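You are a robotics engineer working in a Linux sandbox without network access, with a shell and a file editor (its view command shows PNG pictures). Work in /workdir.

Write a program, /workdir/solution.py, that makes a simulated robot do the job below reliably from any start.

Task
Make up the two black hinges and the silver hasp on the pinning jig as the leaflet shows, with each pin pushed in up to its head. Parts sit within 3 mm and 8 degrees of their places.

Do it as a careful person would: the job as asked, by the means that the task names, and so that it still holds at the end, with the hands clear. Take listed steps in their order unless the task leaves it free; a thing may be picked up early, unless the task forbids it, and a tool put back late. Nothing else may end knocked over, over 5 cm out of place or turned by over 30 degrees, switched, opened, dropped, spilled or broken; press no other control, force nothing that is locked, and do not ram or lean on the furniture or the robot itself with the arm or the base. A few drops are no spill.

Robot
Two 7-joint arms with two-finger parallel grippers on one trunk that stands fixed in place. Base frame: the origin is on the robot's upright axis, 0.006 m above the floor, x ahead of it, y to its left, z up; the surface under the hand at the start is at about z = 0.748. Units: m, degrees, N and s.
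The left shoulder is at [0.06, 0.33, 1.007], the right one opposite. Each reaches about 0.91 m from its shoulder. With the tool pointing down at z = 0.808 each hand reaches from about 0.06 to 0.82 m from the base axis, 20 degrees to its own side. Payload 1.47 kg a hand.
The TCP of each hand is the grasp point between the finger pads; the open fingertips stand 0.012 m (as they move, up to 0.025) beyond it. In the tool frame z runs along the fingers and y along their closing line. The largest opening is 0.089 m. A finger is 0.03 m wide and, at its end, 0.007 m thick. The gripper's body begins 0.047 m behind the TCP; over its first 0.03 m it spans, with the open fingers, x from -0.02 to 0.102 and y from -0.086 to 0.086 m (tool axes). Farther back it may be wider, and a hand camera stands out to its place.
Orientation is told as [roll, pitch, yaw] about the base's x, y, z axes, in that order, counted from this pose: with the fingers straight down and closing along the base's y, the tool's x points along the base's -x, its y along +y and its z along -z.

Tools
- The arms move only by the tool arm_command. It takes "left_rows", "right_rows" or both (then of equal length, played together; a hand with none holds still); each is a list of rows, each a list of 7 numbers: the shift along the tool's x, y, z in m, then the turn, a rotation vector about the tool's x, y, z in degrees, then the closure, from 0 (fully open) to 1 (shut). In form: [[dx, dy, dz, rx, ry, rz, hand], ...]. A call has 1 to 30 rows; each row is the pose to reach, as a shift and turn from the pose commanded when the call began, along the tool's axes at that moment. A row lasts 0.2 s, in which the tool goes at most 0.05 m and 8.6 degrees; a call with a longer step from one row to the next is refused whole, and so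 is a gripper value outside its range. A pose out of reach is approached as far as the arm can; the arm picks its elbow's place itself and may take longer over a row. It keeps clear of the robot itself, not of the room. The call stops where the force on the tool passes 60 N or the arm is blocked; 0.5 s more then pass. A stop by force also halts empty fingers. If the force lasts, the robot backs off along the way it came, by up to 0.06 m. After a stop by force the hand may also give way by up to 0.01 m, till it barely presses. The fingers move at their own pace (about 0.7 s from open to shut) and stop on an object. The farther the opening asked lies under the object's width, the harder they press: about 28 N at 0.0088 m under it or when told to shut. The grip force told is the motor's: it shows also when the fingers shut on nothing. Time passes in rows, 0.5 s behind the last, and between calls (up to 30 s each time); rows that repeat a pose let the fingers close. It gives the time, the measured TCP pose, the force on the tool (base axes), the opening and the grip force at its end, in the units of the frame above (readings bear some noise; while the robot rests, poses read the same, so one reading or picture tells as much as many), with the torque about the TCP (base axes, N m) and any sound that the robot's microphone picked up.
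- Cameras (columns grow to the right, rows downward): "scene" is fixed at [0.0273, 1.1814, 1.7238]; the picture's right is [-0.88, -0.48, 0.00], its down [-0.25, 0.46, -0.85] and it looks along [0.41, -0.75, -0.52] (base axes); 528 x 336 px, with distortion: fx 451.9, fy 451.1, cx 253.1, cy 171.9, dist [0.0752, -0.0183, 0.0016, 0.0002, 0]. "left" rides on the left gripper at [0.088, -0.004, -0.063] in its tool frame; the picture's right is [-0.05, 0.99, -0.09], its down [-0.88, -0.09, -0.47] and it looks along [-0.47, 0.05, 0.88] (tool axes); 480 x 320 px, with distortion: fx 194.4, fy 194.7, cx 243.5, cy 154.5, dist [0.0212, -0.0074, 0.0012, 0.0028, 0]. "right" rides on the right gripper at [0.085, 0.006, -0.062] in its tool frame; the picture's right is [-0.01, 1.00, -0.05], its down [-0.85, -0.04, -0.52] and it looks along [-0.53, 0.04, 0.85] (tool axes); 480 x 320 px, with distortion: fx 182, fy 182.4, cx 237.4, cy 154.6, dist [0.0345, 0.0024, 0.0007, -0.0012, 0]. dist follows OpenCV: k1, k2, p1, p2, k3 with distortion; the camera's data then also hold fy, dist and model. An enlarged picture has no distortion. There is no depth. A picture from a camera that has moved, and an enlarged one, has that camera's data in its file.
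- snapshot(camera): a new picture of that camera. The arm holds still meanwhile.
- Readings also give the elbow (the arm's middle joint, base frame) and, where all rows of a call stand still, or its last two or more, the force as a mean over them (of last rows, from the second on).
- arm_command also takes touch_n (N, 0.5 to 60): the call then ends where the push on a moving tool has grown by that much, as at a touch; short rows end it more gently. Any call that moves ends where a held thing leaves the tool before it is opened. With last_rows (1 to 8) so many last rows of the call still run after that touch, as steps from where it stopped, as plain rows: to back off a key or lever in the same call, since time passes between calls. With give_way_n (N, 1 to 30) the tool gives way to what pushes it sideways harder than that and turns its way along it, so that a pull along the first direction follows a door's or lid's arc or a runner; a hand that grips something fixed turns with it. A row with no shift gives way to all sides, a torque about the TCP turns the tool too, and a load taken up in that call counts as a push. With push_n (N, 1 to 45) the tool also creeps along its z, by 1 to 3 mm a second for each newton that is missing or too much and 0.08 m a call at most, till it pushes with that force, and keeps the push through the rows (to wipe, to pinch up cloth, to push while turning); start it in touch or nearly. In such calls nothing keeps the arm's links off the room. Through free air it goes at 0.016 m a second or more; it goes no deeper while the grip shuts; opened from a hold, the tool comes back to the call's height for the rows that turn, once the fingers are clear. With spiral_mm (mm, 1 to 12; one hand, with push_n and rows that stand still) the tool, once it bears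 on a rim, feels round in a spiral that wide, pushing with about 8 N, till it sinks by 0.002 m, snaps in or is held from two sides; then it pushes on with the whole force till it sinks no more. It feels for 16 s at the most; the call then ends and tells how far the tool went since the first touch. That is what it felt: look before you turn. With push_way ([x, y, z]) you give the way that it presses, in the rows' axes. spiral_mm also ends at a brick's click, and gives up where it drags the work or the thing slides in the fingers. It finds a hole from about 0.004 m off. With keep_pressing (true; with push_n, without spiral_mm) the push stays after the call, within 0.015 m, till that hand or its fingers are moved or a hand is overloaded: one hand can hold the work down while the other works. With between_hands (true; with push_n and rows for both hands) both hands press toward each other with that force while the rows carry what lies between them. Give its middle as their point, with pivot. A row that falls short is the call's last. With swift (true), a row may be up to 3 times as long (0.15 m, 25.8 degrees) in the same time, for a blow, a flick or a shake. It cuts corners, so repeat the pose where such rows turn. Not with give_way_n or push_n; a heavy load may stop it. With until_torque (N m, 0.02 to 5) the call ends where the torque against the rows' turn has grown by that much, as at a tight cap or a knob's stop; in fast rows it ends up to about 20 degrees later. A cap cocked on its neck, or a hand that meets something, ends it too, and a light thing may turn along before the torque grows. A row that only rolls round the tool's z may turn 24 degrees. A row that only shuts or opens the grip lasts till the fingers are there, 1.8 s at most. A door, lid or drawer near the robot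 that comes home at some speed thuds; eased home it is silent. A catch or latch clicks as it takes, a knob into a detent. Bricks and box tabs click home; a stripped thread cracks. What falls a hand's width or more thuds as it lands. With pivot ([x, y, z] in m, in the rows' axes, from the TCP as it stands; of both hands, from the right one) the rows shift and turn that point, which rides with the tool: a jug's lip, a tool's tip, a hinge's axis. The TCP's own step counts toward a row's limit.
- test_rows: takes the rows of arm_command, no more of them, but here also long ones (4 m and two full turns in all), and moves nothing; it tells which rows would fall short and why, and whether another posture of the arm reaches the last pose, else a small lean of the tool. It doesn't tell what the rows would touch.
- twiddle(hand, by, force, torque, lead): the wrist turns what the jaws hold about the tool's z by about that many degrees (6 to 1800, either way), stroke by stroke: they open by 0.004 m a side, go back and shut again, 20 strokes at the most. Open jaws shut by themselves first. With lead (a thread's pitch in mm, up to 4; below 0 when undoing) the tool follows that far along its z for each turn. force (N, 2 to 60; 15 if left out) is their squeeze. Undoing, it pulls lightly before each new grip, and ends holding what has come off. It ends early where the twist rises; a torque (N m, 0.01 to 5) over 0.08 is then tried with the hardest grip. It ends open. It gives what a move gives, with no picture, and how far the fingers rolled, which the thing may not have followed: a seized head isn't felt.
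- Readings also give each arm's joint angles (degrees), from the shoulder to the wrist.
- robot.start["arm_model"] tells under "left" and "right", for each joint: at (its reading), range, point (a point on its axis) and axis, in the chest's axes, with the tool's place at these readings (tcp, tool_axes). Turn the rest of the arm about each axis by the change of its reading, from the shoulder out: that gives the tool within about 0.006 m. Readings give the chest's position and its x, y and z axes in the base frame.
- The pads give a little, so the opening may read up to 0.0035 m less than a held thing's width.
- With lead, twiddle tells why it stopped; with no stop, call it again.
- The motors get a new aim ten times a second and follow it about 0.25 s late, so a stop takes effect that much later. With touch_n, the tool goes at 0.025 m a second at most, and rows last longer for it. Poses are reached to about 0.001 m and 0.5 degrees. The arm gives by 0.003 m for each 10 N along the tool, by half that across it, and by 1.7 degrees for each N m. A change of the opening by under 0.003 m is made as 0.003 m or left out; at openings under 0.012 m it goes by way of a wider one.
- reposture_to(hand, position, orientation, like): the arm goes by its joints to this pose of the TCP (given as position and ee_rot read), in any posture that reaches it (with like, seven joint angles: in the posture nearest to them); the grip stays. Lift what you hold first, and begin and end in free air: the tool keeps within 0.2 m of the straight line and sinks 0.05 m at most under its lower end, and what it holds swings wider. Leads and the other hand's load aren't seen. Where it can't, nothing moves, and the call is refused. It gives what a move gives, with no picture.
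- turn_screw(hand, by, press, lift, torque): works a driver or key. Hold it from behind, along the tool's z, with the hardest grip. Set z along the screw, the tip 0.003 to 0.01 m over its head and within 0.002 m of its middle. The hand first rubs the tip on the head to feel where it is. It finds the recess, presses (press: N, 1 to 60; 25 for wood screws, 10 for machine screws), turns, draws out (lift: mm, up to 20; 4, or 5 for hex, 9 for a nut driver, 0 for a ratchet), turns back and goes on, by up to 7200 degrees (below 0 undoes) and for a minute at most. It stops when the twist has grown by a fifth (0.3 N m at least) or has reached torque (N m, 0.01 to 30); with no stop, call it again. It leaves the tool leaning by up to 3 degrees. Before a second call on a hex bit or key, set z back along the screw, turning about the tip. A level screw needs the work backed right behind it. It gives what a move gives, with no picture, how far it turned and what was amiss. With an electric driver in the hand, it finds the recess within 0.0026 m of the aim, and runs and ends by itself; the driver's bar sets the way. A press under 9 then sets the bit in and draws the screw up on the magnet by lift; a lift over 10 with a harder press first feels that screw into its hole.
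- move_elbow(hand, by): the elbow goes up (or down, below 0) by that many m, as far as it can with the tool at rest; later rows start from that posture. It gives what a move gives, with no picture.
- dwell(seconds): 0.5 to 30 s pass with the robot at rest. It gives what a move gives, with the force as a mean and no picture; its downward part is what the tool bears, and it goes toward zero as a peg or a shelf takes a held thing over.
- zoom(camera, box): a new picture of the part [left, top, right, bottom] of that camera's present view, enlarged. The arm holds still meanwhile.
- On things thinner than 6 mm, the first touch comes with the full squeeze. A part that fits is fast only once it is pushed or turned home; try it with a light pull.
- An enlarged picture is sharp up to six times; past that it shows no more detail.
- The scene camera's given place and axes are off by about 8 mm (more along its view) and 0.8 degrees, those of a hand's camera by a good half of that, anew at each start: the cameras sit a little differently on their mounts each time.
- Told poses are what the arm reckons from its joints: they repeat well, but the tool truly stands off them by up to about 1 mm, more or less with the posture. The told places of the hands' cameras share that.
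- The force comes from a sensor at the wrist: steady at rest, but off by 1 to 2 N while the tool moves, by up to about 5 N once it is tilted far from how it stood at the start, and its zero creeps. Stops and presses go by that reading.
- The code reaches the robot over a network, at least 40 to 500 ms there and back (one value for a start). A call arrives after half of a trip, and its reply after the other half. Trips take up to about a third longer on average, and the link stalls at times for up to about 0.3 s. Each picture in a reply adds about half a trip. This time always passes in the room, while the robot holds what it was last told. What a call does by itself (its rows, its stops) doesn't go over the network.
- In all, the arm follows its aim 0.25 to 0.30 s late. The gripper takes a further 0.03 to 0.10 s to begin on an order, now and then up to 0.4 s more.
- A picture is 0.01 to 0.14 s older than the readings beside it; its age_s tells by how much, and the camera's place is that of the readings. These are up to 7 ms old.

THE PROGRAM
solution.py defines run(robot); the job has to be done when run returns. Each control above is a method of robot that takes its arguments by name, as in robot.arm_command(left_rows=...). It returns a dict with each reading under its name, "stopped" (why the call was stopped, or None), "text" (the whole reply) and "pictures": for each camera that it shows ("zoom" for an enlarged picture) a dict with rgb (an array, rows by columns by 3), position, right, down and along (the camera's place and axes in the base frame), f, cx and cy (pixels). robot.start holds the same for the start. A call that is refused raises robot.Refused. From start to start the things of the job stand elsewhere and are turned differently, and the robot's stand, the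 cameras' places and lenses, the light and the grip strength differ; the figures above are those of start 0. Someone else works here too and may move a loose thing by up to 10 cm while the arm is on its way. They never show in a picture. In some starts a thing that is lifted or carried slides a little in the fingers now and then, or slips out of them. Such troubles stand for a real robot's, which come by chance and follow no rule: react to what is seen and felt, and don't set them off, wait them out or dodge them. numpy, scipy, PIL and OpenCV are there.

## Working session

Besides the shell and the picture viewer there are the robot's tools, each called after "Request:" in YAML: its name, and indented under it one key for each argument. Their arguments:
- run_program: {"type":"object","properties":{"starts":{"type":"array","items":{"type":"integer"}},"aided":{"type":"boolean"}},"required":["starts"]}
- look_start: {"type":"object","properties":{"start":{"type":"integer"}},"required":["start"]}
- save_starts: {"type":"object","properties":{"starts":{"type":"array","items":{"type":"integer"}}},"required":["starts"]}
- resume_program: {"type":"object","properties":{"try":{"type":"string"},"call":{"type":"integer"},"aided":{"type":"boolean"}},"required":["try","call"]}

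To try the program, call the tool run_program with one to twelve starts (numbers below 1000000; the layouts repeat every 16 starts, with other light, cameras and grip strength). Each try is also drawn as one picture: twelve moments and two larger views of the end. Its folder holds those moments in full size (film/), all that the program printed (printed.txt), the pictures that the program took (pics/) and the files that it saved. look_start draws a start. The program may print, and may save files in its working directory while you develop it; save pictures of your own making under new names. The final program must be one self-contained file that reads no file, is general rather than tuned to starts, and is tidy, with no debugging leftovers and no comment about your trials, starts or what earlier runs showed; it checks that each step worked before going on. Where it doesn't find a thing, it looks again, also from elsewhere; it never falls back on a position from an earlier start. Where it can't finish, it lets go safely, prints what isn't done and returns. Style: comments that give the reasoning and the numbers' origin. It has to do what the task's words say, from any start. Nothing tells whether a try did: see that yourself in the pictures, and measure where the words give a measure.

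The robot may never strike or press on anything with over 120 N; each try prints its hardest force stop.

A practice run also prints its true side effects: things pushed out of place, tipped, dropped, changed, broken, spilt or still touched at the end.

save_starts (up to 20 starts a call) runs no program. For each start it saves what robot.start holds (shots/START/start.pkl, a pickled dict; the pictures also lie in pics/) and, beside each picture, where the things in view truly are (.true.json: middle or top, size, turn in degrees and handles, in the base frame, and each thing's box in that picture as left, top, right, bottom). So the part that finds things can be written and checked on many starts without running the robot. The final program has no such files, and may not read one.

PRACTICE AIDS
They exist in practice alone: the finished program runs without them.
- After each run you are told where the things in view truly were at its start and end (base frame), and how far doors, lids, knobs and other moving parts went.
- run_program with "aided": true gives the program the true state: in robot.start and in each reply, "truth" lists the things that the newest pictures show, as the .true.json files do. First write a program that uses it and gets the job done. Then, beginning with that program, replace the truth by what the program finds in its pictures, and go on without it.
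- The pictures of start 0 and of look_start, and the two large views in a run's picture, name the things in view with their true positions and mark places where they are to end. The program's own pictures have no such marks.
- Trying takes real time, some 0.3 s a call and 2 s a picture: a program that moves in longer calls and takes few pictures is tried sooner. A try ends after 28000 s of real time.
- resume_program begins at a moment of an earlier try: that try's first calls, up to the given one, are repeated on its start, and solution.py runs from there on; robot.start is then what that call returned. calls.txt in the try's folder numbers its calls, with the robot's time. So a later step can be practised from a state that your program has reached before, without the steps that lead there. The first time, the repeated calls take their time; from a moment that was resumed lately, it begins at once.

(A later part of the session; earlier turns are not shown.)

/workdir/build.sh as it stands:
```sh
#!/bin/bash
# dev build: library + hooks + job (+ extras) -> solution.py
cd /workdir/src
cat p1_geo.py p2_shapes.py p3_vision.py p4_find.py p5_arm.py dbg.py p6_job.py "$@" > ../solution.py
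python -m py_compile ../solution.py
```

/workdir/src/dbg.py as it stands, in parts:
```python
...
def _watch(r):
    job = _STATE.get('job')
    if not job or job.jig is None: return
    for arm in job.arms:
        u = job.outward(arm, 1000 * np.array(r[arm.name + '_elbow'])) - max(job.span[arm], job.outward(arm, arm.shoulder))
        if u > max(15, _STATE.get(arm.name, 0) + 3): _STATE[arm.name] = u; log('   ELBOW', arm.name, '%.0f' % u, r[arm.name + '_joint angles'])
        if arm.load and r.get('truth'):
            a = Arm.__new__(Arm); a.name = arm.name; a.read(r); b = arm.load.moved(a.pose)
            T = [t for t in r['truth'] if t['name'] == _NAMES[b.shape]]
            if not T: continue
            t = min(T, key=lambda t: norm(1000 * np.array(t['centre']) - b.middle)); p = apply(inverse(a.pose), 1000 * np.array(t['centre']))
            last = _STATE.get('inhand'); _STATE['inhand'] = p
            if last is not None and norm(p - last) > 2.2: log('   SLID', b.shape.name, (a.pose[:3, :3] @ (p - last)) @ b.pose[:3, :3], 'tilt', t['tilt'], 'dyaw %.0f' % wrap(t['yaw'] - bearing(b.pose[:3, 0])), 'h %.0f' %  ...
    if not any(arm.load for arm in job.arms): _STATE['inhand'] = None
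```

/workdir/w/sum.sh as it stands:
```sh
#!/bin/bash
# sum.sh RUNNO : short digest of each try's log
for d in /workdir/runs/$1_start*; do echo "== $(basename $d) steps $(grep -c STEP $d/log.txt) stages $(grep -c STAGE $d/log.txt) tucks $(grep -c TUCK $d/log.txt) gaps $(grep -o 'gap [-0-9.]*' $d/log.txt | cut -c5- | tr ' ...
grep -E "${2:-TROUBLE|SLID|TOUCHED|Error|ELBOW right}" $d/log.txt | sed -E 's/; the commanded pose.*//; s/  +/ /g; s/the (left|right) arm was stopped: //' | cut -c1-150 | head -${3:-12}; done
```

Request:
run_program:
  starts: [16,17,18,19,20,21,23,24,26,31]
  aided: true

```text
start 16: the program ran to its end; ended at 56 s after 40 calls; force stops 0; side effects: none; picture: runs/014_start16/film.png
truly, at the start (base frame, m): outer hinge leaf middle [0.597, 0.232, 0.783], turned -73.0 degrees; inner hinge leaf middle [0.606, -0.164, 0.782], turned -175.0 degrees; long hinge pin middle [0.634, 0.056, 0.782], turned -85.0 degrees; outer hinge leaf middle [0.622, 0.15, 0.783], turned -73.0 degrees; inner hinge leaf middle [0.566, -0.256, 0.782], turned -114.0 degrees; long hinge pin middle [0.638, 0.018, 0.782], turned -85.0 degrees; outer hasp leaf middle [0.573, 0.314, 0.783], turned -73.0 degrees; slotted hasp strap middle [0.517, -0.365, 0.782], turned -114.0 degrees; long hinge pin middle [0.641, -0.019, 0.782], turned -85.0 degrees; trunk staple middle [0.686, -0.156, 0.768], turned -113.0 degrees; outer leaf board middle [0.597, 0.234, 0.766], turned -73.0 degrees; inner leaf board middle [0.555, -0.279, 0.765], turned -114.0 degrees
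truly, at the end (base frame, m): outer hinge leaf middle [0.597, 0.232, 0.783], turned -73.0 degrees; inner hinge leaf middle [0.606, -0.164, 0.782], turned -175.0 degrees; long hinge pin middle [0.634, 0.056, 0.782], turned -85.0 degrees; outer hinge leaf middle [0.622, 0.15, 0.783], turned -73.0 degrees; inner hinge leaf middle [0.566, -0.256, 0.782], turned -114.0 degrees; long hinge pin middle [0.638, 0.018, 0.782], turned -85.0 degrees; outer hasp leaf middle [0.573, 0.314, 0.783], turned -73.0 degrees; slotted hasp strap middle [0.517, -0.365, 0.782], turned -114.0 degrees; long hinge pin middle [0.641, -0.019, 0.782], turned -85.0 degrees; trunk staple middle [0.686, -0.156, 0.768], turned -113.0 degrees; pin board middle [0.642, -0.009, 0.769], turned -85.0 degrees; outer leaf board middle [0.597, 0.234, 0.766], turned -73.0 degrees; leaflet middle [0.942, -0.015, 0.893], turned -94.0 degrees; inner leaf board middle [0.555, -0.279, 0.765], turned -114.0 degrees

start 17: the program ran to its end; ended at 58 s after 40 calls; force stops 0; side effects: none; picture: runs/014_start17/film.png
truly, at the start (base frame, m): outer hinge leaf middle [0.568, 0.228, 0.854], turned -111.0 degrees; inner hinge leaf middle [0.509, -0.164, 0.854], turned -74.0 degrees; long hinge pin middle [0.647, 0.086, 0.85], turned -110.0 degrees; outer hinge leaf middle [0.546, 0.139, 0.854], turned 159.0 degrees; inner hinge leaf middle [0.534, -0.252, 0.854], turned -74.0 degrees; long hinge pin middle [0.632, 0.046, 0.85], turned -110.0 degrees; outer hasp leaf middle [0.599, 0.312, 0.854], turned -111.0 degrees; slotted hasp strap middle [0.567, -0.369, 0.854], turned -74.0 degrees; long hinge pin middle [0.618, 0.005, 0.85], turned -110.0 degrees; trunk staple middle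 [0.666, -0.265, 0.837], turned -16.0 degrees; outer leaf board middle [0.568, 0.23, 0.836], turned -111.0 degrees; inner leaf board middle [0.541, -0.277, 0.835], turned -74.0 degrees; pin board middle [0.623, 0.015, 0.837], turned -110.0 degrees
truly, at the end (base frame, m): outer hinge leaf middle [0.568, 0.228, 0.854], turned -111.0 degrees; inner hinge leaf middle [0.509, -0.164, 0.854], turned -74.0 degrees; long hinge pin middle [0.647, 0.086, 0.85], turned -110.0 degrees; outer hinge leaf middle [0.546, 0.139, 0.854], turned 159.0 degrees; inner hinge leaf middle [0.534, -0.252, 0.854], turned -74.0 degrees; long hinge pin middle [0.632, 0.046, 0.85], turned -110.0 degrees; outer hasp leaf middle [0.599, 0.312, 0.854], turned -111.0 degrees; slotted hasp strap middle [0.567, -0.369, 0.854], turned -74.0 degrees; long hinge pin middle [0.618, 0.005, 0.85], turned -110.0 degrees; trunk staple middle [0.666, -0.265, 0.837], turned -16.0 degrees; pin board middle [0.623, 0.015, 0.837], turned -110.0 degrees; outer leaf board middle [0.568, 0.23, 0.836], turned -111.0 degrees; inner leaf board middle [0.541, -0.277, 0.835], turned -74.0 degrees; leaflet middle [0.927, -0.138, 0.976], turned -99.0 degrees

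start 18: the program ran to its end; ended at 57 s after 40 calls; force stops 0; side effects: none; picture: runs/014_start18/film.png
truly, at the start (base frame, m): outer hinge leaf middle [0.562, -0.491, 0.856], turned -111.0 degrees; inner hinge leaf middle [0.667, 0.15, 0.855], turned -88.0 degrees; long hinge pin middle [0.623, -0.149, 0.853], turned -89.0 degrees; outer hinge leaf middle [0.529, -0.578, 0.856], turned -111.0 degrees; inner hinge leaf middle [0.67, 0.066, 0.855], turned -88.0 degrees; long hinge pin middle [0.624, -0.192, 0.853], turned -89.0 degrees; outer hasp leaf middle [0.595, -0.405, 0.856], turned -111.0 degrees; slotted hasp strap middle [0.673, -0.046, 0.855], turned -88.0 degrees; long hinge pin middle [0.625, -0.234, 0.853], turned -89.0 degrees; trunk staple middle [0.673, -0.563, 0.84], turned -71.0 degrees; inner leaf board middle [0.67, 0.042, 0.838], turned -88.0 degrees; outer leaf board middle [0.563, -0.489, 0.839], turned -111.0 degrees; pin board middle [0.626, -0.223, 0.84], turned -89.0 degrees
truly, at the end (base frame, m): outer hinge leaf middle [0.562, -0.491, 0.856], turned -111.0 degrees; inner hinge leaf middle [0.667, 0.15, 0.855], turned -88.0 degrees; long hinge pin middle [0.623, -0.149, 0.853], turned -89.0 degrees; outer hinge leaf middle [0.529, -0.578, 0.856], turned -111.0 degrees; inner hinge leaf middle [0.67, 0.066, 0.855], turned -88.0 degrees; long hinge pin middle [0.624, -0.192, 0.853], turned -89.0 degrees; outer hasp leaf middle [0.595, -0.405, 0.856], turned -111.0 degrees; slotted hasp strap middle [0.673, -0.046, 0.855], turned -88.0 degrees; long hinge pin middle [0.625, -0.234, 0.853], turned -89.0 degrees; trunk staple middle [0.673, -0.563, 0.84], turned -71.0 degrees; inner leaf board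 middle [0.67, 0.042, 0.838], turned -88.0 degrees; pin board middle [0.626, -0.223, 0.84], turned -89.0 degrees; outer leaf board middle [0.563, -0.489, 0.839], turned -111.0 degrees; leaflet middle [0.937, -0.311, 0.961], turned -91.0 degrees

start 19: the program ran to its end; ended at 61 s after 41 calls; force stops 0; side effects: none; picture: runs/014_start19/film.png
truly, at the start (base frame, m): outer hinge leaf middle [0.751, 0.209, 0.702], turned -102.0 degrees; inner hinge leaf middle [0.65, -0.156, 0.704], turned 103.0 degrees; long hinge pin middle [0.55, -0.343, 0.701], turned 100.0 degrees; outer hinge leaf middle [0.734, 0.128, 0.702], turned -102.0 degrees; inner hinge leaf middle [0.634, -0.087, 0.704], turned 103.0 degrees; long hinge pin middle [0.544, -0.309, 0.701], turned 100.0 degrees; outer hasp leaf middle [0.768, 0.291, 0.702], turned -102.0 degrees; slotted hasp strap middle [0.613, 0.006, 0.704], turned 103.0 degrees; long hinge pin middle [0.538, -0.274, 0.701], turned 100.0 degrees; trunk staple middle [0.525, 0.047, 0.69], turned -61.0 degrees; pin board middle [0.538, -0.283, 0.69], turned 100.0 degrees; inner leaf board middle [0.63, -0.066, 0.688], turned 103.0 degrees
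truly, at the end (base frame, m): outer hinge leaf middle [0.751, 0.209, 0.702], turned -102.0 degrees; inner hinge leaf middle [0.65, -0.156, 0.704], turned 103.0 degrees; long hinge pin middle [0.55, -0.343, 0.701], turned 100.0 degrees; outer hinge leaf middle [0.734, 0.128, 0.702], turned -102.0 degrees; inner hinge leaf middle [0.634, -0.087, 0.704], turned 103.0 degrees; long hinge pin middle [0.544, -0.309, 0.701], turned 100.0 degrees; outer hasp leaf middle [0.768, 0.291, 0.702], turned -102.0 degrees; slotted hasp strap middle [0.613, 0.006, 0.704], turned 103.0 degrees; long hinge pin middle [0.538, -0.274, 0.701], turned 100.0 degrees; trunk staple middle [0.525, 0.047, 0.69], turned -61.0 degrees; outer leaf board middle [0.752, 0.211, 0.687], turned -102.0 degrees; inner leaf board middle [0.63, -0.066, 0.688], turned 103.0 degrees; leaflet middle [0.976, -0.049, 0.799], turned -91.0 degrees; pin board middle [0.538, -0.283, 0.69], turned 100.0 degrees; large thumb nut middle [0.703, 0.456, 0.693], turned -115.0 degrees; guide plate middle [0.84, 0.471, 0.702], turned 65.0 degrees

start 20: the program ran to its end; ended at 58 s after 41 calls; force stops 0; side effects: none; picture: runs/014_start20/film.png
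truly, at the start (base frame, m): outer hinge leaf middle [0.558, 0.119, 0.757], turned -89.0 degrees; inner hinge leaf middle [0.6, -0.251, 0.759], turned -107.0 degrees; long hinge pin middle [0.598, -0.049, 0.756], turned -114.0 degrees; outer hinge leaf middle [0.56, 0.043, 0.757], turned -89.0 degrees; inner hinge leaf middle [0.577, -0.326, 0.759], turned -107.0 degrees; long hinge pin middle [0.584, -0.081, 0.756], turned -114.0 degrees; outer hasp leaf middle [0.557, 0.194, 0.757], turned -89.0 degrees; slotted hasp strap middle [0.548, -0.425, 0.759], turned -107.0 degrees; long hinge pin middle [0.57, -0.113, 0.756], turned -114.0 degrees; trunk staple middle [0.688, 0.008, 0.744], turned 36.0 degrees; outer leaf board middle [0.558, 0.12, 0.742], turned -89.0 degrees; pin board middle [0.575, -0.105, 0.745], turned -114.0 degrees; inner leaf board middle [0.571, -0.347, 0.743], turned -107.0 degrees; large thumb nut middle [0.706, 0.37, 0.749], turned -46.0 degrees; large thumb nut middle [0.671, 0.405, 0.749], turned -46.0 degrees; spacer sleeve middle [0.637, 0.44, 0.751], turned -46.0 degrees
truly, at the end (base frame, m): outer hinge leaf middle [0.558, 0.119, 0.757], turned -89.0 degrees; inner hinge leaf middle [0.6, -0.251, 0.759], turned -107.0 degrees; long hinge pin middle [0.598, -0.049, 0.756], turned -114.0 degrees; outer hinge leaf middle [0.56, 0.043, 0.757], turned -89.0 degrees; inner hinge leaf middle [0.577, -0.326, 0.759], turned -107.0 degrees; long hinge pin middle [0.584, -0.081, 0.756], turned -114.0 degrees; outer hasp leaf middle [0.557, 0.194, 0.757], turned -89.0 degrees; slotted hasp strap middle [0.548, -0.425, 0.759], turned -107.0 degrees; long hinge pin middle [0.57, -0.113, 0.756], turned -114.0 degrees; trunk staple middle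 [0.688, 0.008, 0.744], turned 36.0 degrees; leaflet middle [0.92, -0.081, 0.848], turned -88.0 degrees; pin board middle [0.575, -0.105, 0.745], turned -114.0 degrees; outer leaf board middle [0.558, 0.12, 0.742], turned -89.0 degrees; inner leaf board middle [0.571, -0.347, 0.743], turned -107.0 degrees; large thumb nut middle [0.706, 0.37, 0.749], turned -46.0 degrees; large thumb nut middle [0.671, 0.405, 0.749], turned -46.0 degrees

start 21: the program ran to its end; ended at 75 s after 41 calls; force stops 0; side effects: none; picture: runs/014_start21/film.png
truly, at the start (base frame, m): outer hinge leaf middle [0.595, 0.101, 0.765], turned -117.0 degrees; inner hinge leaf middle [0.664, -0.347, 0.762], turned -77.0 degrees; long hinge pin middle [0.649, -0.075, 0.761], turned -78.0 degrees; outer hinge leaf middle [0.555, 0.02, 0.765], turned -117.0 degrees; inner hinge leaf middle [0.683, -0.431, 0.762], turned -77.0 degrees; long hinge pin middle [0.658, -0.115, 0.761], turned -78.0 degrees; outer hasp leaf middle [0.629, 0.17, 0.765], turned 86.0 degrees; slotted hasp strap middle [0.709, -0.544, 0.762], turned -77.0 degrees; long hinge pin middle [0.667, -0.156, 0.761], turned -78.0 degrees; trunk staple middle [0.718, 0.104, 0.747], turned 143.0 degrees; pin board middle [0.666, -0.145, 0.748], turned -78.0 degrees; outer leaf board middle [0.596, 0.102, 0.746], turned -117.0 degrees
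truly, at the end (base frame, m): outer hinge leaf middle [0.595, 0.101, 0.765], turned -117.0 degrees; inner hinge leaf middle [0.664, -0.347, 0.762], turned -77.0 degrees; long hinge pin middle [0.649, -0.075, 0.761], turned -78.0 degrees; outer hinge leaf middle [0.555, 0.02, 0.765], turned -117.0 degrees; inner hinge leaf middle [0.683, -0.431, 0.762], turned -77.0 degrees; long hinge pin middle [0.658, -0.115, 0.761], turned -78.0 degrees; outer hasp leaf middle [0.629, 0.17, 0.765], turned 86.0 degrees; slotted hasp strap middle [0.709, -0.544, 0.762], turned -77.0 degrees; long hinge pin middle [0.667, -0.156, 0.761], turned -78.0 degrees; trunk staple middle [0.718, 0.104, 0.747], turned 143.0 degrees; outer leaf board middle [0.596, 0.102, 0.746], turned -117.0 degrees; pin board middle [0.666, -0.145, 0.748], turned -78.0 degrees; leaflet middle [0.919, -0.143, 0.868], turned -88.0 degrees; inner leaf board middle [0.689, -0.456, 0.745], turned -77.0 degrees

start 23: the program ran to its end; ended at 57 s after 41 calls; force stops 0; side effects: none; picture: runs/014_start23/film.png
truly, at the start (base frame, m): outer hinge leaf middle [0.599, 0.161, 0.772], turned -101.0 degrees; inner hinge leaf middle [0.674, -0.295, 0.773], turned -66.0 degrees; long hinge pin middle [0.576, -0.069, 0.771], turned -97.0 degrees; outer hinge leaf middle [0.582, 0.071, 0.772], turned -101.0 degrees; inner hinge leaf middle [0.713, -0.38, 0.773], turned -66.0 degrees; long hinge pin middle [0.571, -0.106, 0.771], turned -97.0 degrees; outer hasp leaf middle [0.616, 0.251, 0.772], turned -101.0 degrees; slotted hasp strap middle [0.765, -0.493, 0.773], turned -66.0 degrees; long hinge pin middle [0.567, -0.144, 0.771], turned -97.0 degrees; trunk staple middle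 [0.458, 0.096, 0.757], turned -154.0 degrees; outer leaf board middle [0.599, 0.163, 0.755], turned -101.0 degrees; pin board middle [0.57, -0.134, 0.758], turned -97.0 degrees
truly, at the end (base frame, m): outer hinge leaf middle [0.599, 0.161, 0.772], turned -101.0 degrees; inner hinge leaf middle [0.674, -0.295, 0.773], turned -66.0 degrees; long hinge pin middle [0.576, -0.069, 0.771], turned -97.0 degrees; outer hinge leaf middle [0.582, 0.071, 0.772], turned -101.0 degrees; inner hinge leaf middle [0.713, -0.38, 0.773], turned -66.0 degrees; long hinge pin middle [0.571, -0.106, 0.771], turned -97.0 degrees; outer hasp leaf middle [0.616, 0.251, 0.772], turned -101.0 degrees; slotted hasp strap middle [0.765, -0.493, 0.773], turned -66.0 degrees; long hinge pin middle [0.567, -0.144, 0.771], turned -97.0 degrees; trunk staple middle [0.458, 0.096, 0.757], turned -154.0 degrees; outer leaf board middle [0.599, 0.163, 0.755], turned -101.0 degrees; pin board middle [0.57, -0.134, 0.758], turned -97.0 degrees; leaflet middle [0.974, -0.035, 0.883], turned -87.0 degrees; inner leaf board middle [0.724, -0.405, 0.755], turned -66.0 degrees

start 24: the program ran to its end; ended at 51 s after 40 calls; force stops 0; side effects: none; picture: runs/014_start24/film.png
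truly, at the start (base frame, m): outer hinge leaf middle [0.544, -0.02, 0.853], turned -77.0 degrees; inner hinge leaf middle [0.616, -0.278, 0.853], turned -65.0 degrees; long hinge pin middle [0.708, 0.322, 0.852], turned -97.0 degrees; outer hinge leaf middle [0.565, -0.108, 0.853], turned -77.0 degrees; inner hinge leaf middle [0.651, -0.352, 0.853], turned -65.0 degrees; long hinge pin middle [0.703, 0.28, 0.852], turned -97.0 degrees; outer hasp leaf middle [0.524, 0.068, 0.853], turned -77.0 degrees; slotted hasp strap middle [0.698, -0.451, 0.853], turned -65.0 degrees; long hinge pin middle [0.698, 0.239, 0.852], turned -97.0 degrees; trunk staple middle [0.696, -0.173, 0.836], turned 84.0 degrees; outer leaf board middle [0.544, -0.018, 0.835], turned -77.0 degrees; spacer sleeve middle [0.65, 0.626, 0.845], turned -52.0 degrees
truly, at the end (base frame, m): outer hinge leaf middle [0.544, -0.02, 0.853], turned -77.0 degrees; inner hinge leaf middle [0.616, -0.278, 0.853], turned -65.0 degrees; long hinge pin middle [0.708, 0.322, 0.852], turned -97.0 degrees; outer hinge leaf middle [0.565, -0.108, 0.853], turned -77.0 degrees; inner hinge leaf middle [0.651, -0.352, 0.853], turned -65.0 degrees; long hinge pin middle [0.703, 0.28, 0.852], turned -97.0 degrees; outer hasp leaf middle [0.524, 0.068, 0.853], turned -77.0 degrees; slotted hasp strap middle [0.698, -0.451, 0.853], turned -65.0 degrees; long hinge pin middle [0.698, 0.239, 0.852], turned -97.0 degrees; trunk staple middle [0.696, -0.173, 0.836], turned 84.0 degrees; pin board middle [0.701, 0.25, 0.838], turned -97.0 degrees; outer leaf board middle [0.544, -0.018, 0.835], turned -77.0 degrees; inner leaf board middle [0.661, -0.374, 0.835], turned -65.0 degrees; leaflet middle [0.984, -0.098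, 0.957], turned -96.0 degrees; large thumb nut middle [0.721, 0.538, 0.841], turned -52.0 degrees

start 26: the program ran to its end; ended at 69 s after 40 calls; force stops 0; side effects: none; picture: runs/014_start26/film.png
truly, at the start (base frame, m): outer hinge leaf middle [0.616, -0.227, 0.872], turned -81.0 degrees; inner hinge leaf middle [0.626, 0.46, 0.874], turned -125.0 degrees; long hinge pin middle [0.595, 0.125, 0.869], turned -76.0 degrees; outer hinge leaf middle [0.631, -0.321, 0.872], turned -81.0 degrees; inner hinge leaf middle [0.574, 0.388, 0.874], turned -125.0 degrees; long hinge pin middle [0.604, 0.087, 0.869], turned -76.0 degrees; outer hasp leaf middle [0.601, -0.134, 0.872], turned -81.0 degrees; slotted hasp strap middle [0.506, 0.293, 0.874], turned -125.0 degrees; long hinge pin middle [0.613, 0.049, 0.869], turned -76.0 degrees; trunk staple middle [0.47, 0.052, 0.857], turned 75.0 degrees; inner leaf board middle [0.56, 0.368, 0.856], turned -125.0 degrees; pin board middle [0.612, 0.059, 0.857], turned -76.0 degrees; outer leaf board middle [0.615, -0.225, 0.855], turned -81.0 degrees
truly, at the end (base frame, m): outer hinge leaf middle [0.616, -0.227, 0.872], turned -81.0 degrees; inner hinge leaf middle [0.626, 0.46, 0.874], turned -125.0 degrees; long hinge pin middle [0.595, 0.125, 0.869], turned -76.0 degrees; outer hinge leaf middle [0.631, -0.321, 0.872], turned -81.0 degrees; inner hinge leaf middle [0.574, 0.388, 0.874], turned -125.0 degrees; long hinge pin middle [0.604, 0.087, 0.869], turned -76.0 degrees; outer hasp leaf middle [0.601, -0.134, 0.872], turned -81.0 degrees; slotted hasp strap middle [0.506, 0.293, 0.874], turned -125.0 degrees; long hinge pin middle [0.613, 0.049, 0.869], turned -76.0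 degrees; trunk staple middle [0.47, 0.052, 0.857], turned 75.0 degrees; pin board middle [0.612, 0.059, 0.857], turned -76.0 degrees; inner leaf board middle [0.56, 0.368, 0.856], turned -125.0 degrees; outer leaf board middle [0.615, -0.225, 0.855], turned -81.0 degrees; leaflet middle [0.959, 0.003, 0.987], turned -83.0 degrees

start 31: the program ran to its end; ended at 59 s after 41 calls; force stops 0; side effects: none; picture: runs/014_start31/film.png
truly, at the start (base frame, m): outer hinge leaf middle [0.48, -0.16, 0.731], turned 76.0 degrees; inner hinge leaf middle [0.582, 0.182, 0.73], turned 92.0 degrees; long hinge pin middle [0.615, 0.046, 0.728], turned -99.0 degrees; outer hinge leaf middle [0.5, -0.079, 0.731], turned 76.0 degrees; inner hinge leaf middle [0.58, 0.262, 0.73], turned 92.0 degrees; long hinge pin middle [0.609, 0.009, 0.728], turned -99.0 degrees; outer hasp leaf middle [0.455, -0.25, 0.731], turned -26.0 degrees; slotted hasp strap middle [0.576, 0.369, 0.73], turned 92.0 degrees; long hinge pin middle [0.603, -0.027, 0.728], turned -99.0 degrees; trunk staple middle [0.65, -0.233, 0.717], turned 177.0 degrees; outer leaf board middle [0.479, -0.162, 0.715], turned 76.0 degrees; inner leaf board middle [0.579, 0.285, 0.714], turned 92.0 degrees; pin board middle [0.606, -0.018, 0.716], turned -99.0 degrees
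truly, at the end (base frame, m): outer hinge leaf middle [0.48, -0.16, 0.731], turned 76.0 degrees; inner hinge leaf middle [0.582, 0.182, 0.73], turned 92.0 degrees; long hinge pin middle [0.615, 0.046, 0.728], turned -99.0 degrees; outer hinge leaf middle [0.5, -0.079, 0.731], turned 76.0 degrees; inner hinge leaf middle [0.58, 0.262, 0.73], turned 92.0 degrees; long hinge pin middle [0.609, 0.009, 0.728], turned -99.0 degrees; outer hasp leaf middle [0.455, -0.25, 0.731], turned -26.0 degrees; slotted hasp strap middle [0.576, 0.369, 0.73], turned 92.0 degrees; long hinge pin middle [0.603, -0.027, 0.728], turned -99.0 degrees; trunk staple middle [0.65, -0.233, 0.717], turned 177.0 degrees; inner leaf board middle [0.579, 0.285, 0.714], turned 92.0 degrees; pin board middle [0.606, -0.018, 0.716], turned -99.0 degrees; leaflet middle [0.866, -0.012, 0.828], turned -91.0 degrees; outer leaf board middle [0.479, -0.162, 0.715], turned 76.0 degrees
```

```bash
cd /workdir; for d in runs/014_*; do tail -2 $d/log.txt | head -1 | cut -c1-200; done | sort | uniq -c; grep -v '^ *[~^]' runs/014_start17/log.txt | tail -14 | cut -c1-200
```

```text
     10 KeyError: 'left_elbow'
  File "solution.py", line 1257, in prepare
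    self.measure_jig()
  File "solution.py", line 1223, in measure_jig
    picture = arm.photograph(around(apply(spot, lowest) + 22 * self.ahead, 48))
  File "solution.py", line 994, in _photograph
    pic = _photo(self, points); pic.index = len(_SHOTS)
  File "solution.py", line 963, in photograph
    data = self.robot.zoom(camera=self.name, box=box)["pictures"]["zoom"]
  File "solution.py", line 989, in call
    _watch(r)
  File "solution.py", line 1019, in _watch
    u = job.outward(arm, 1000 * np.array(r[arm.name + '_elbow'])) - max(job.span[arm], job.outward(arm, arm.shoulder))
KeyError: 'left_elbow'
```

```bash
cd /workdir && sed -i "s/if not job or job.jig is None: return/if not job or job.jig is None or 'left_elbow' not in r: return/" src/dbg.py && ./build.sh
```

```text
(no output)
```

Request:
run_program:
  starts: [31]
  aided: true

```text
start 31: the program ran to its end; ended at 481 s after 328 calls; force stops 0; side effects: none; picture: runs/015_start31/film.png
truly, at the start (base frame, m): outer hinge leaf middle [0.48, -0.16, 0.731], turned 76.0 degrees; inner hinge leaf middle [0.582, 0.182, 0.73], turned 92.0 degrees; long hinge pin middle [0.615, 0.046, 0.728], turned -99.0 degrees; outer hinge leaf middle [0.5, -0.079, 0.731], turned 76.0 degrees; inner hinge leaf middle [0.58, 0.262, 0.73], turned 92.0 degrees; long hinge pin middle [0.609, 0.009, 0.728], turned -99.0 degrees; outer hasp leaf middle [0.455, -0.25, 0.731], turned -26.0 degrees; slotted hasp strap middle [0.576, 0.369, 0.73], turned 92.0 degrees; long hinge pin middle [0.603, -0.027, 0.728], turned -99.0 degrees; trunk staple middle [0.65, -0.233, 0.717], turned 177.0 degrees; outer leaf board middle [0.479, -0.162, 0.715], turned 76.0 degrees; inner leaf board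 middle [0.579, 0.285, 0.714], turned 92.0 degrees; pin board middle [0.606, -0.018, 0.716], turned -99.0 degrees
truly, at the end (base frame, m): outer hinge leaf middle [0.713, 0.101, 0.742], turned -95.0 degrees; inner hinge leaf middle [0.584, 0.164, 0.727], turned 92.0 degrees; long hinge pin middle [0.615, 0.046, 0.728], turned -99.0 degrees; outer hinge leaf middle [0.724, 0.218, 0.742], turned -93.0 degrees; inner hinge leaf middle [0.721, 0.181, 0.742], turned -97.0 degrees; long hinge pin middle [0.609, 0.009, 0.728], turned -99.0 degrees; outer hasp leaf middle [0.455, -0.25, 0.731], turned -26.0 degrees; slotted hasp strap middle [0.576, 0.369, 0.73], turned 92.0 degrees; long hinge pin middle [0.715, 0.2, 0.742], turned -94.0 degrees; trunk staple middle [0.696, -0.103, 0.746], turned -95.0 degrees; pin board middle [0.606, -0.018, 0.716], turned -99.0 degrees; leaflet middle [0.866, -0.012, 0.828], turned -91.0 degrees; inner leaf board middle [0.579, 0.286, 0.714], turned 92.0 degrees; outer leaf board middle [0.479, -0.162, 0.715], turned 76.0 degrees; large thumb nut middle [0.545, 0.642, 0.72], turned -110.0 degrees
```

```bash
cd /workdir; w/sum.sh 015; grep -A1 TUCK runs/015_start31/log.txt | grep -v '^--' | head -8; grep -E 'push|gap' runs/015_start31/log.txt | head -36 | sed -E 's/^\[[0-9]+ [0-9]+s\] +//; s/  +/ /g' | cut -c1-70
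```

```text
== 015_start31 steps 6 stages 1 tucks 1 gaps 43.78 11.18 -0.08  
[126 196s] TROUBLE the fingers missed the inner hinge leaf
[172 276s] SLID inner hinge leaf [-0.3 0.09 2.21] tilt 12 dyaw -0 h 39 open 10.7
[178 291s] SLID inner hinge leaf [ 0.96 0.1 -4.01] tilt 0 dyaw -0 h 39 open 21.5
[220 342s] SLID pin [ 0.77 -2.5 0.86] tilt 89 dyaw -0 h 38 open 11.8
[221 343s] SLID pin [ 0.16 -2.65 -0.76] tilt 89 dyaw -0 h 38 open 11.8
[223 345s] SLID pin [ -0.21 -15.19 -7.19] tilt 90 dyaw -2 h 45 open 0.0
ValueError: max() iterable argument is empty
[33 45s]    TUCK left [ 17.3 -22.5 -10.7 133.9  -8.5  48.6  11.3] -23.999173704545456
[34 46s]      -> [  8.  -21.9  -2.4 133.9  -3.8  48.2   7.7] -5.895270285605193
push 1.7 0.4 N [ 0.02 0.2 -0.17] [-0.01 -0.13 -0.2 ] 11.79999999999999
push 5.5 -0.3 N [0.02 0.22 0.63] [-0.02 -0.27 -0.1 ] 11.79999999999999
push 7.5 2.4 N [-0.06 -0.72 -0.97] [-0.03 -0.3 -0.1 ] 11.7999999999999
push 7.9 4.6 N [-0.05 -0.58 -0.47] [-0.12 -1.39 -0.7 ] 11.799999999999
push 8.6 5.2 N [-0.01 -0.12 -0.97] [-0.09 -1.04 -0.3 ] 11.799999999999
push 10.2 10.0 N [-0.02 -0.19 -1.17] [-0.08 -0.93 0.1 ] 11.79999999999
push 10.6 10.5 N [ 0. 0.05 -0.87] [-0.12 -1.38 -0.2 ] 11.7999999999999
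push 12.9 13.6 N [-0.1 -1.16 -1.37] [-0.12 -1.44 0.2 ] 11.799999999999
push 13.9 14.9 N [-0.02 -0.27 -0.37] [-0.16 -1.85 0.4 ] 11.79999999999
push 14.1 15.7 N [ 0.03 0.34 -0.27] [-0.15 -1.82 0.5 ] 11.799999999999
push 17.6 15.7 N [-0.01 -0.06 -0.17] [-0.1 -1.21 0.1 ] 11.799999999999
push 20.3 17.3 N [ 0.01 0.06 -0.37] [-0.09 -1.05 -0.1 ] 11.79999999999
push 21.0 18.3 N [ 0.02 0.22 -0.77] [-0.09 -1.03 0.1 ] 11.799999999999
push 34.0 -0.2 N [0.17 2.01 6.23] [0. 0.02 0.2 ] 0.0
gap 43.78 pin [671.3 204.8 742.3] yaw -94.8 tilt 0.0 sup 0.42 | err [ 
push 2.9 -0.2 N [ 0.05 0.55 -0.25] [-0.01 -0.08 -0.4 ] 0.0
push 5.9 0.3 N [0. 0.01 0.25] [-0. -0.03 0.2 ] 0.0
push 6.8 5.1 N [-0.02 -0.22 -1.15] [-0.04 -0.43 0.3 ] 0.0
push 7.7 6.0 N [-0.04 -0.45 -1.15] [-0.02 -0.2 -0.3 ] 0.0
push 8.2 11.0 N [ 0.02 0.2 -1.85] [ 0.01 0.07 -0.1 ] 0.0
push 8.3 12.5 N [-0.02 -0.19 -1.55] [ 0.01 0.16 -0.5 ] 0.0
push 8.6 15.6 N [ 0.01 0.13 -1.55] [ 0.02 0.29 -0.3 ] 0.0
push 8.8 17.3 N [ 0.01 0.15 -0.45] [0.09 1.05 0. ] 0.0
push 9.1 19.2 N [-0. -0.02 -0.65] [0.07 0.89 0.3 ] 0.0
push 10.0 19.6 N [-0. -0.05 -0.55] [ 0.05 0.56 -0.1 ] 0.0
push 13.5 19.7 N [0. 0.05 0.35] [0.05 0.65 0.1 ] 0.0
push 17.7 19.3 N [ 0.01 0.09 -0.85] [0.06 0.68 0. ] 0.0
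push 20.6 19.7 N [0. 0.04 0.25] [0.04 0.45 0.5 ] 0.0
push 24.3 19.9 N [-0.04 -0.45 0.35] [0.02 0.23 0.6 ] 0.0
push 26.3 21.2 N [-0.08 -0.99 0.35] [-0.02 -0.27 0.5 ] 0.0
push 27.5 23.9 N [-0.12 -1.48 -0.75] [-0.16 -1.91 0.9 ] 0.0
push 27.8 24.5 N [-0.11 -1.36 -0.95] [-0.18 -2.15 0.7 ] 0.0
push 28.4 28.9 N [-0.1 -1.21 -1.35] [-0.25 -3.03 1. ] 0.0
push 30.0 29.3 N [-0.07 -0.88 -0.75] [-0.35 -4.15 0.5 ] 0.0
push 33.2 29.9 N [-0.03 -0.41 -0.25] [-0.35 -4.2 1.1 ] 0.0
push 36.5 29.6 N [-0.06 -0.73 -0.15] [-0.35 -4.18 1.4 ] 0.0
```

```bash
cd /workdir && L=runs/015_start31/log.txt; f(){ sed -E 's/^\[([0-9]+) [0-9]+s\] +/\1 /; s/  +/ /g; s/([0-9]\.[0-9]{2})[0-9]+/\1/g' | cut -c1-${1:-170}; }; grep -E 'push|gap' $L | tail -n +37 | f 62 | awk 'NR%2==0'; awk -F'[][ ]' '$2>=116 && $2<=131' $L | f; awk -F'[][ ]' '$2>=166 && $2<=182' $L | grep -v ' jig ' | f 200; cd w; python v.py 31 'c119-131' 3 1
```

```text
261 push 41.4 35.0 N [-0.14 -1.72 0.55] [-0.58 -6.94 3.9 ] 0.0
273 push 1.9 0.0 N [0.03 0.4 0.25] [ 0.02 0.2 -0.1 ] 0.0
275 push 6.8 5.5 N [-0.01 -0.08 -0.85] [0.05 0.64 1.9 ] 0.0
277 push 7.3 9.0 N [-0. -0.04 -1.05] [0.06 0.75 1.5 ] 0.0
279 push 7.5 13.2 N [-0.02 -0.23 -1.05] [0.07 0.79 1.2 ] 0.0
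281 push 7.8 16.6 N [-0.03 -0.31 -1.05] [0.01 0.11 0.4 ] 0.0
283 push 8.8 23.9 N [-0.04 -0.52 -1.25] [-0.03 -0.4 1.5 ] 0.0
285 push 14.9 21.2 N [-0.01 -0.11 -0.45] [-0.07 -0.88 0.5 ] 0.
287 push 17.2 21.5 N [-0.03 -0.41 -0.25] [-0.08 -1. -0.1 ] 0.0
294 gap -0.08 pin [714.9 199.2 742.3] yaw -94.8 tilt 0.0 sup 1
116 at left [503.4 212.5 894.2] [ 22.3 -8.7 -8.3 153.4 -3.8 5. 1.7] [ 69.2 334. 1304.1]
117 part inner hinge leaf [582.3 182.3 729.7] yaw 91.9 tilt 0.0 sup 1.00 | err [ 0.3 0.3 -0.3] yaw 92.0 tilt 0
117 part inner hinge leaf [579.4 262. 730.2] yaw 92.0 tilt 0.0 sup 0.99 | err [-0.6 0. 0.2] yaw 92.0 tilt 0
117 carry 3.61 left (array([-0.84, 24.99, 0. ]), np.float64(-178.08))
119 at left [580.7 164. 810.7] [ 12.3 44.8 3.4 76.8 4.9 82.4 -164.4] [ 296.9 275.1 1178.1]
120 look inner hinge leaf [581.8 182.4 729.4] yaw 92.0 tilt 0.0 sup 0.97 | err [-0.2 0.4 -0.6] yaw 92.0 tilt 0
122 look inner hinge leaf [581.9 182.3 729.8] yaw 91.9 tilt 0.0 sup 0.99 | err [-0.1 0.3 -0.2] yaw 92.0 tilt 0
125 grip miss [-0.73 -0.18 0.29] [ 0.2 -0.2 0. ]
126 TEXT stopped in row 2 (left hand): the held thing left the tool; the commanded pose is now the measured one
126 gripped 0.0 11.51 [-0.2 0. 0.2] 22.6
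126 TROUBLE the fingers missed the inner hinge leaf
130 at left [504.1 213.9 892.3] [ 20.3 -8.3 -5.9 153.3 0.2 5. -2. ] [ 70.8 331.9 1304. ]
131 part inner hinge leaf [579.4 262.1 730.8] yaw 92.0 tilt 0.0 sup 0.99 | err [-0.6 -0.9 0.8] yaw 92.0 tilt 0
131 STAGE 20.87 left (array([ 0.87, -24.98, 0. ]), np.float64(1.99)) [ 364. -140. 709.96] -105.00
168 held inner hinge leaf [719.7 180.8 754.1] yaw -94.6 tilt 0.3 sup 0.77 | err [-0.3 -0.2 1.1] yaw -95.0 tilt 0 slid [ 0.01 0.02 -0.01] [0. 0. 0.02] 11.5
170 seat True [-0.31 0.07 4.4 ] [ 0.1 0. -0.8]
172 SLID inner hinge leaf [-0.3 0.09 2.21] tilt 12 dyaw -0 h 39 open 10.7
172 seat True [-0.15 0.37 1.44] [ 0. -0.2 0. ]
174 seat True [-0.07 0.58 1.44] [ 0.3 -0.3 0.6]
176 seat True [0.23 0.6 1.44] [0.4 0.1 0.4]
178 SLID inner hinge leaf [ 0.96 0.1 -4.01] tilt 0 dyaw -0 h 39 open 21.5
181 placed inner hinge leaf [719.9 180.3 742.3] yaw -94.9 tilt 0.0 sup 0.89 | err [-0.1 -0.7 0.3] yaw -95.0 tilt 0 [0.42 0.32 0.02] [-0. -0. -0.06]
181 STEP 3 pin
```

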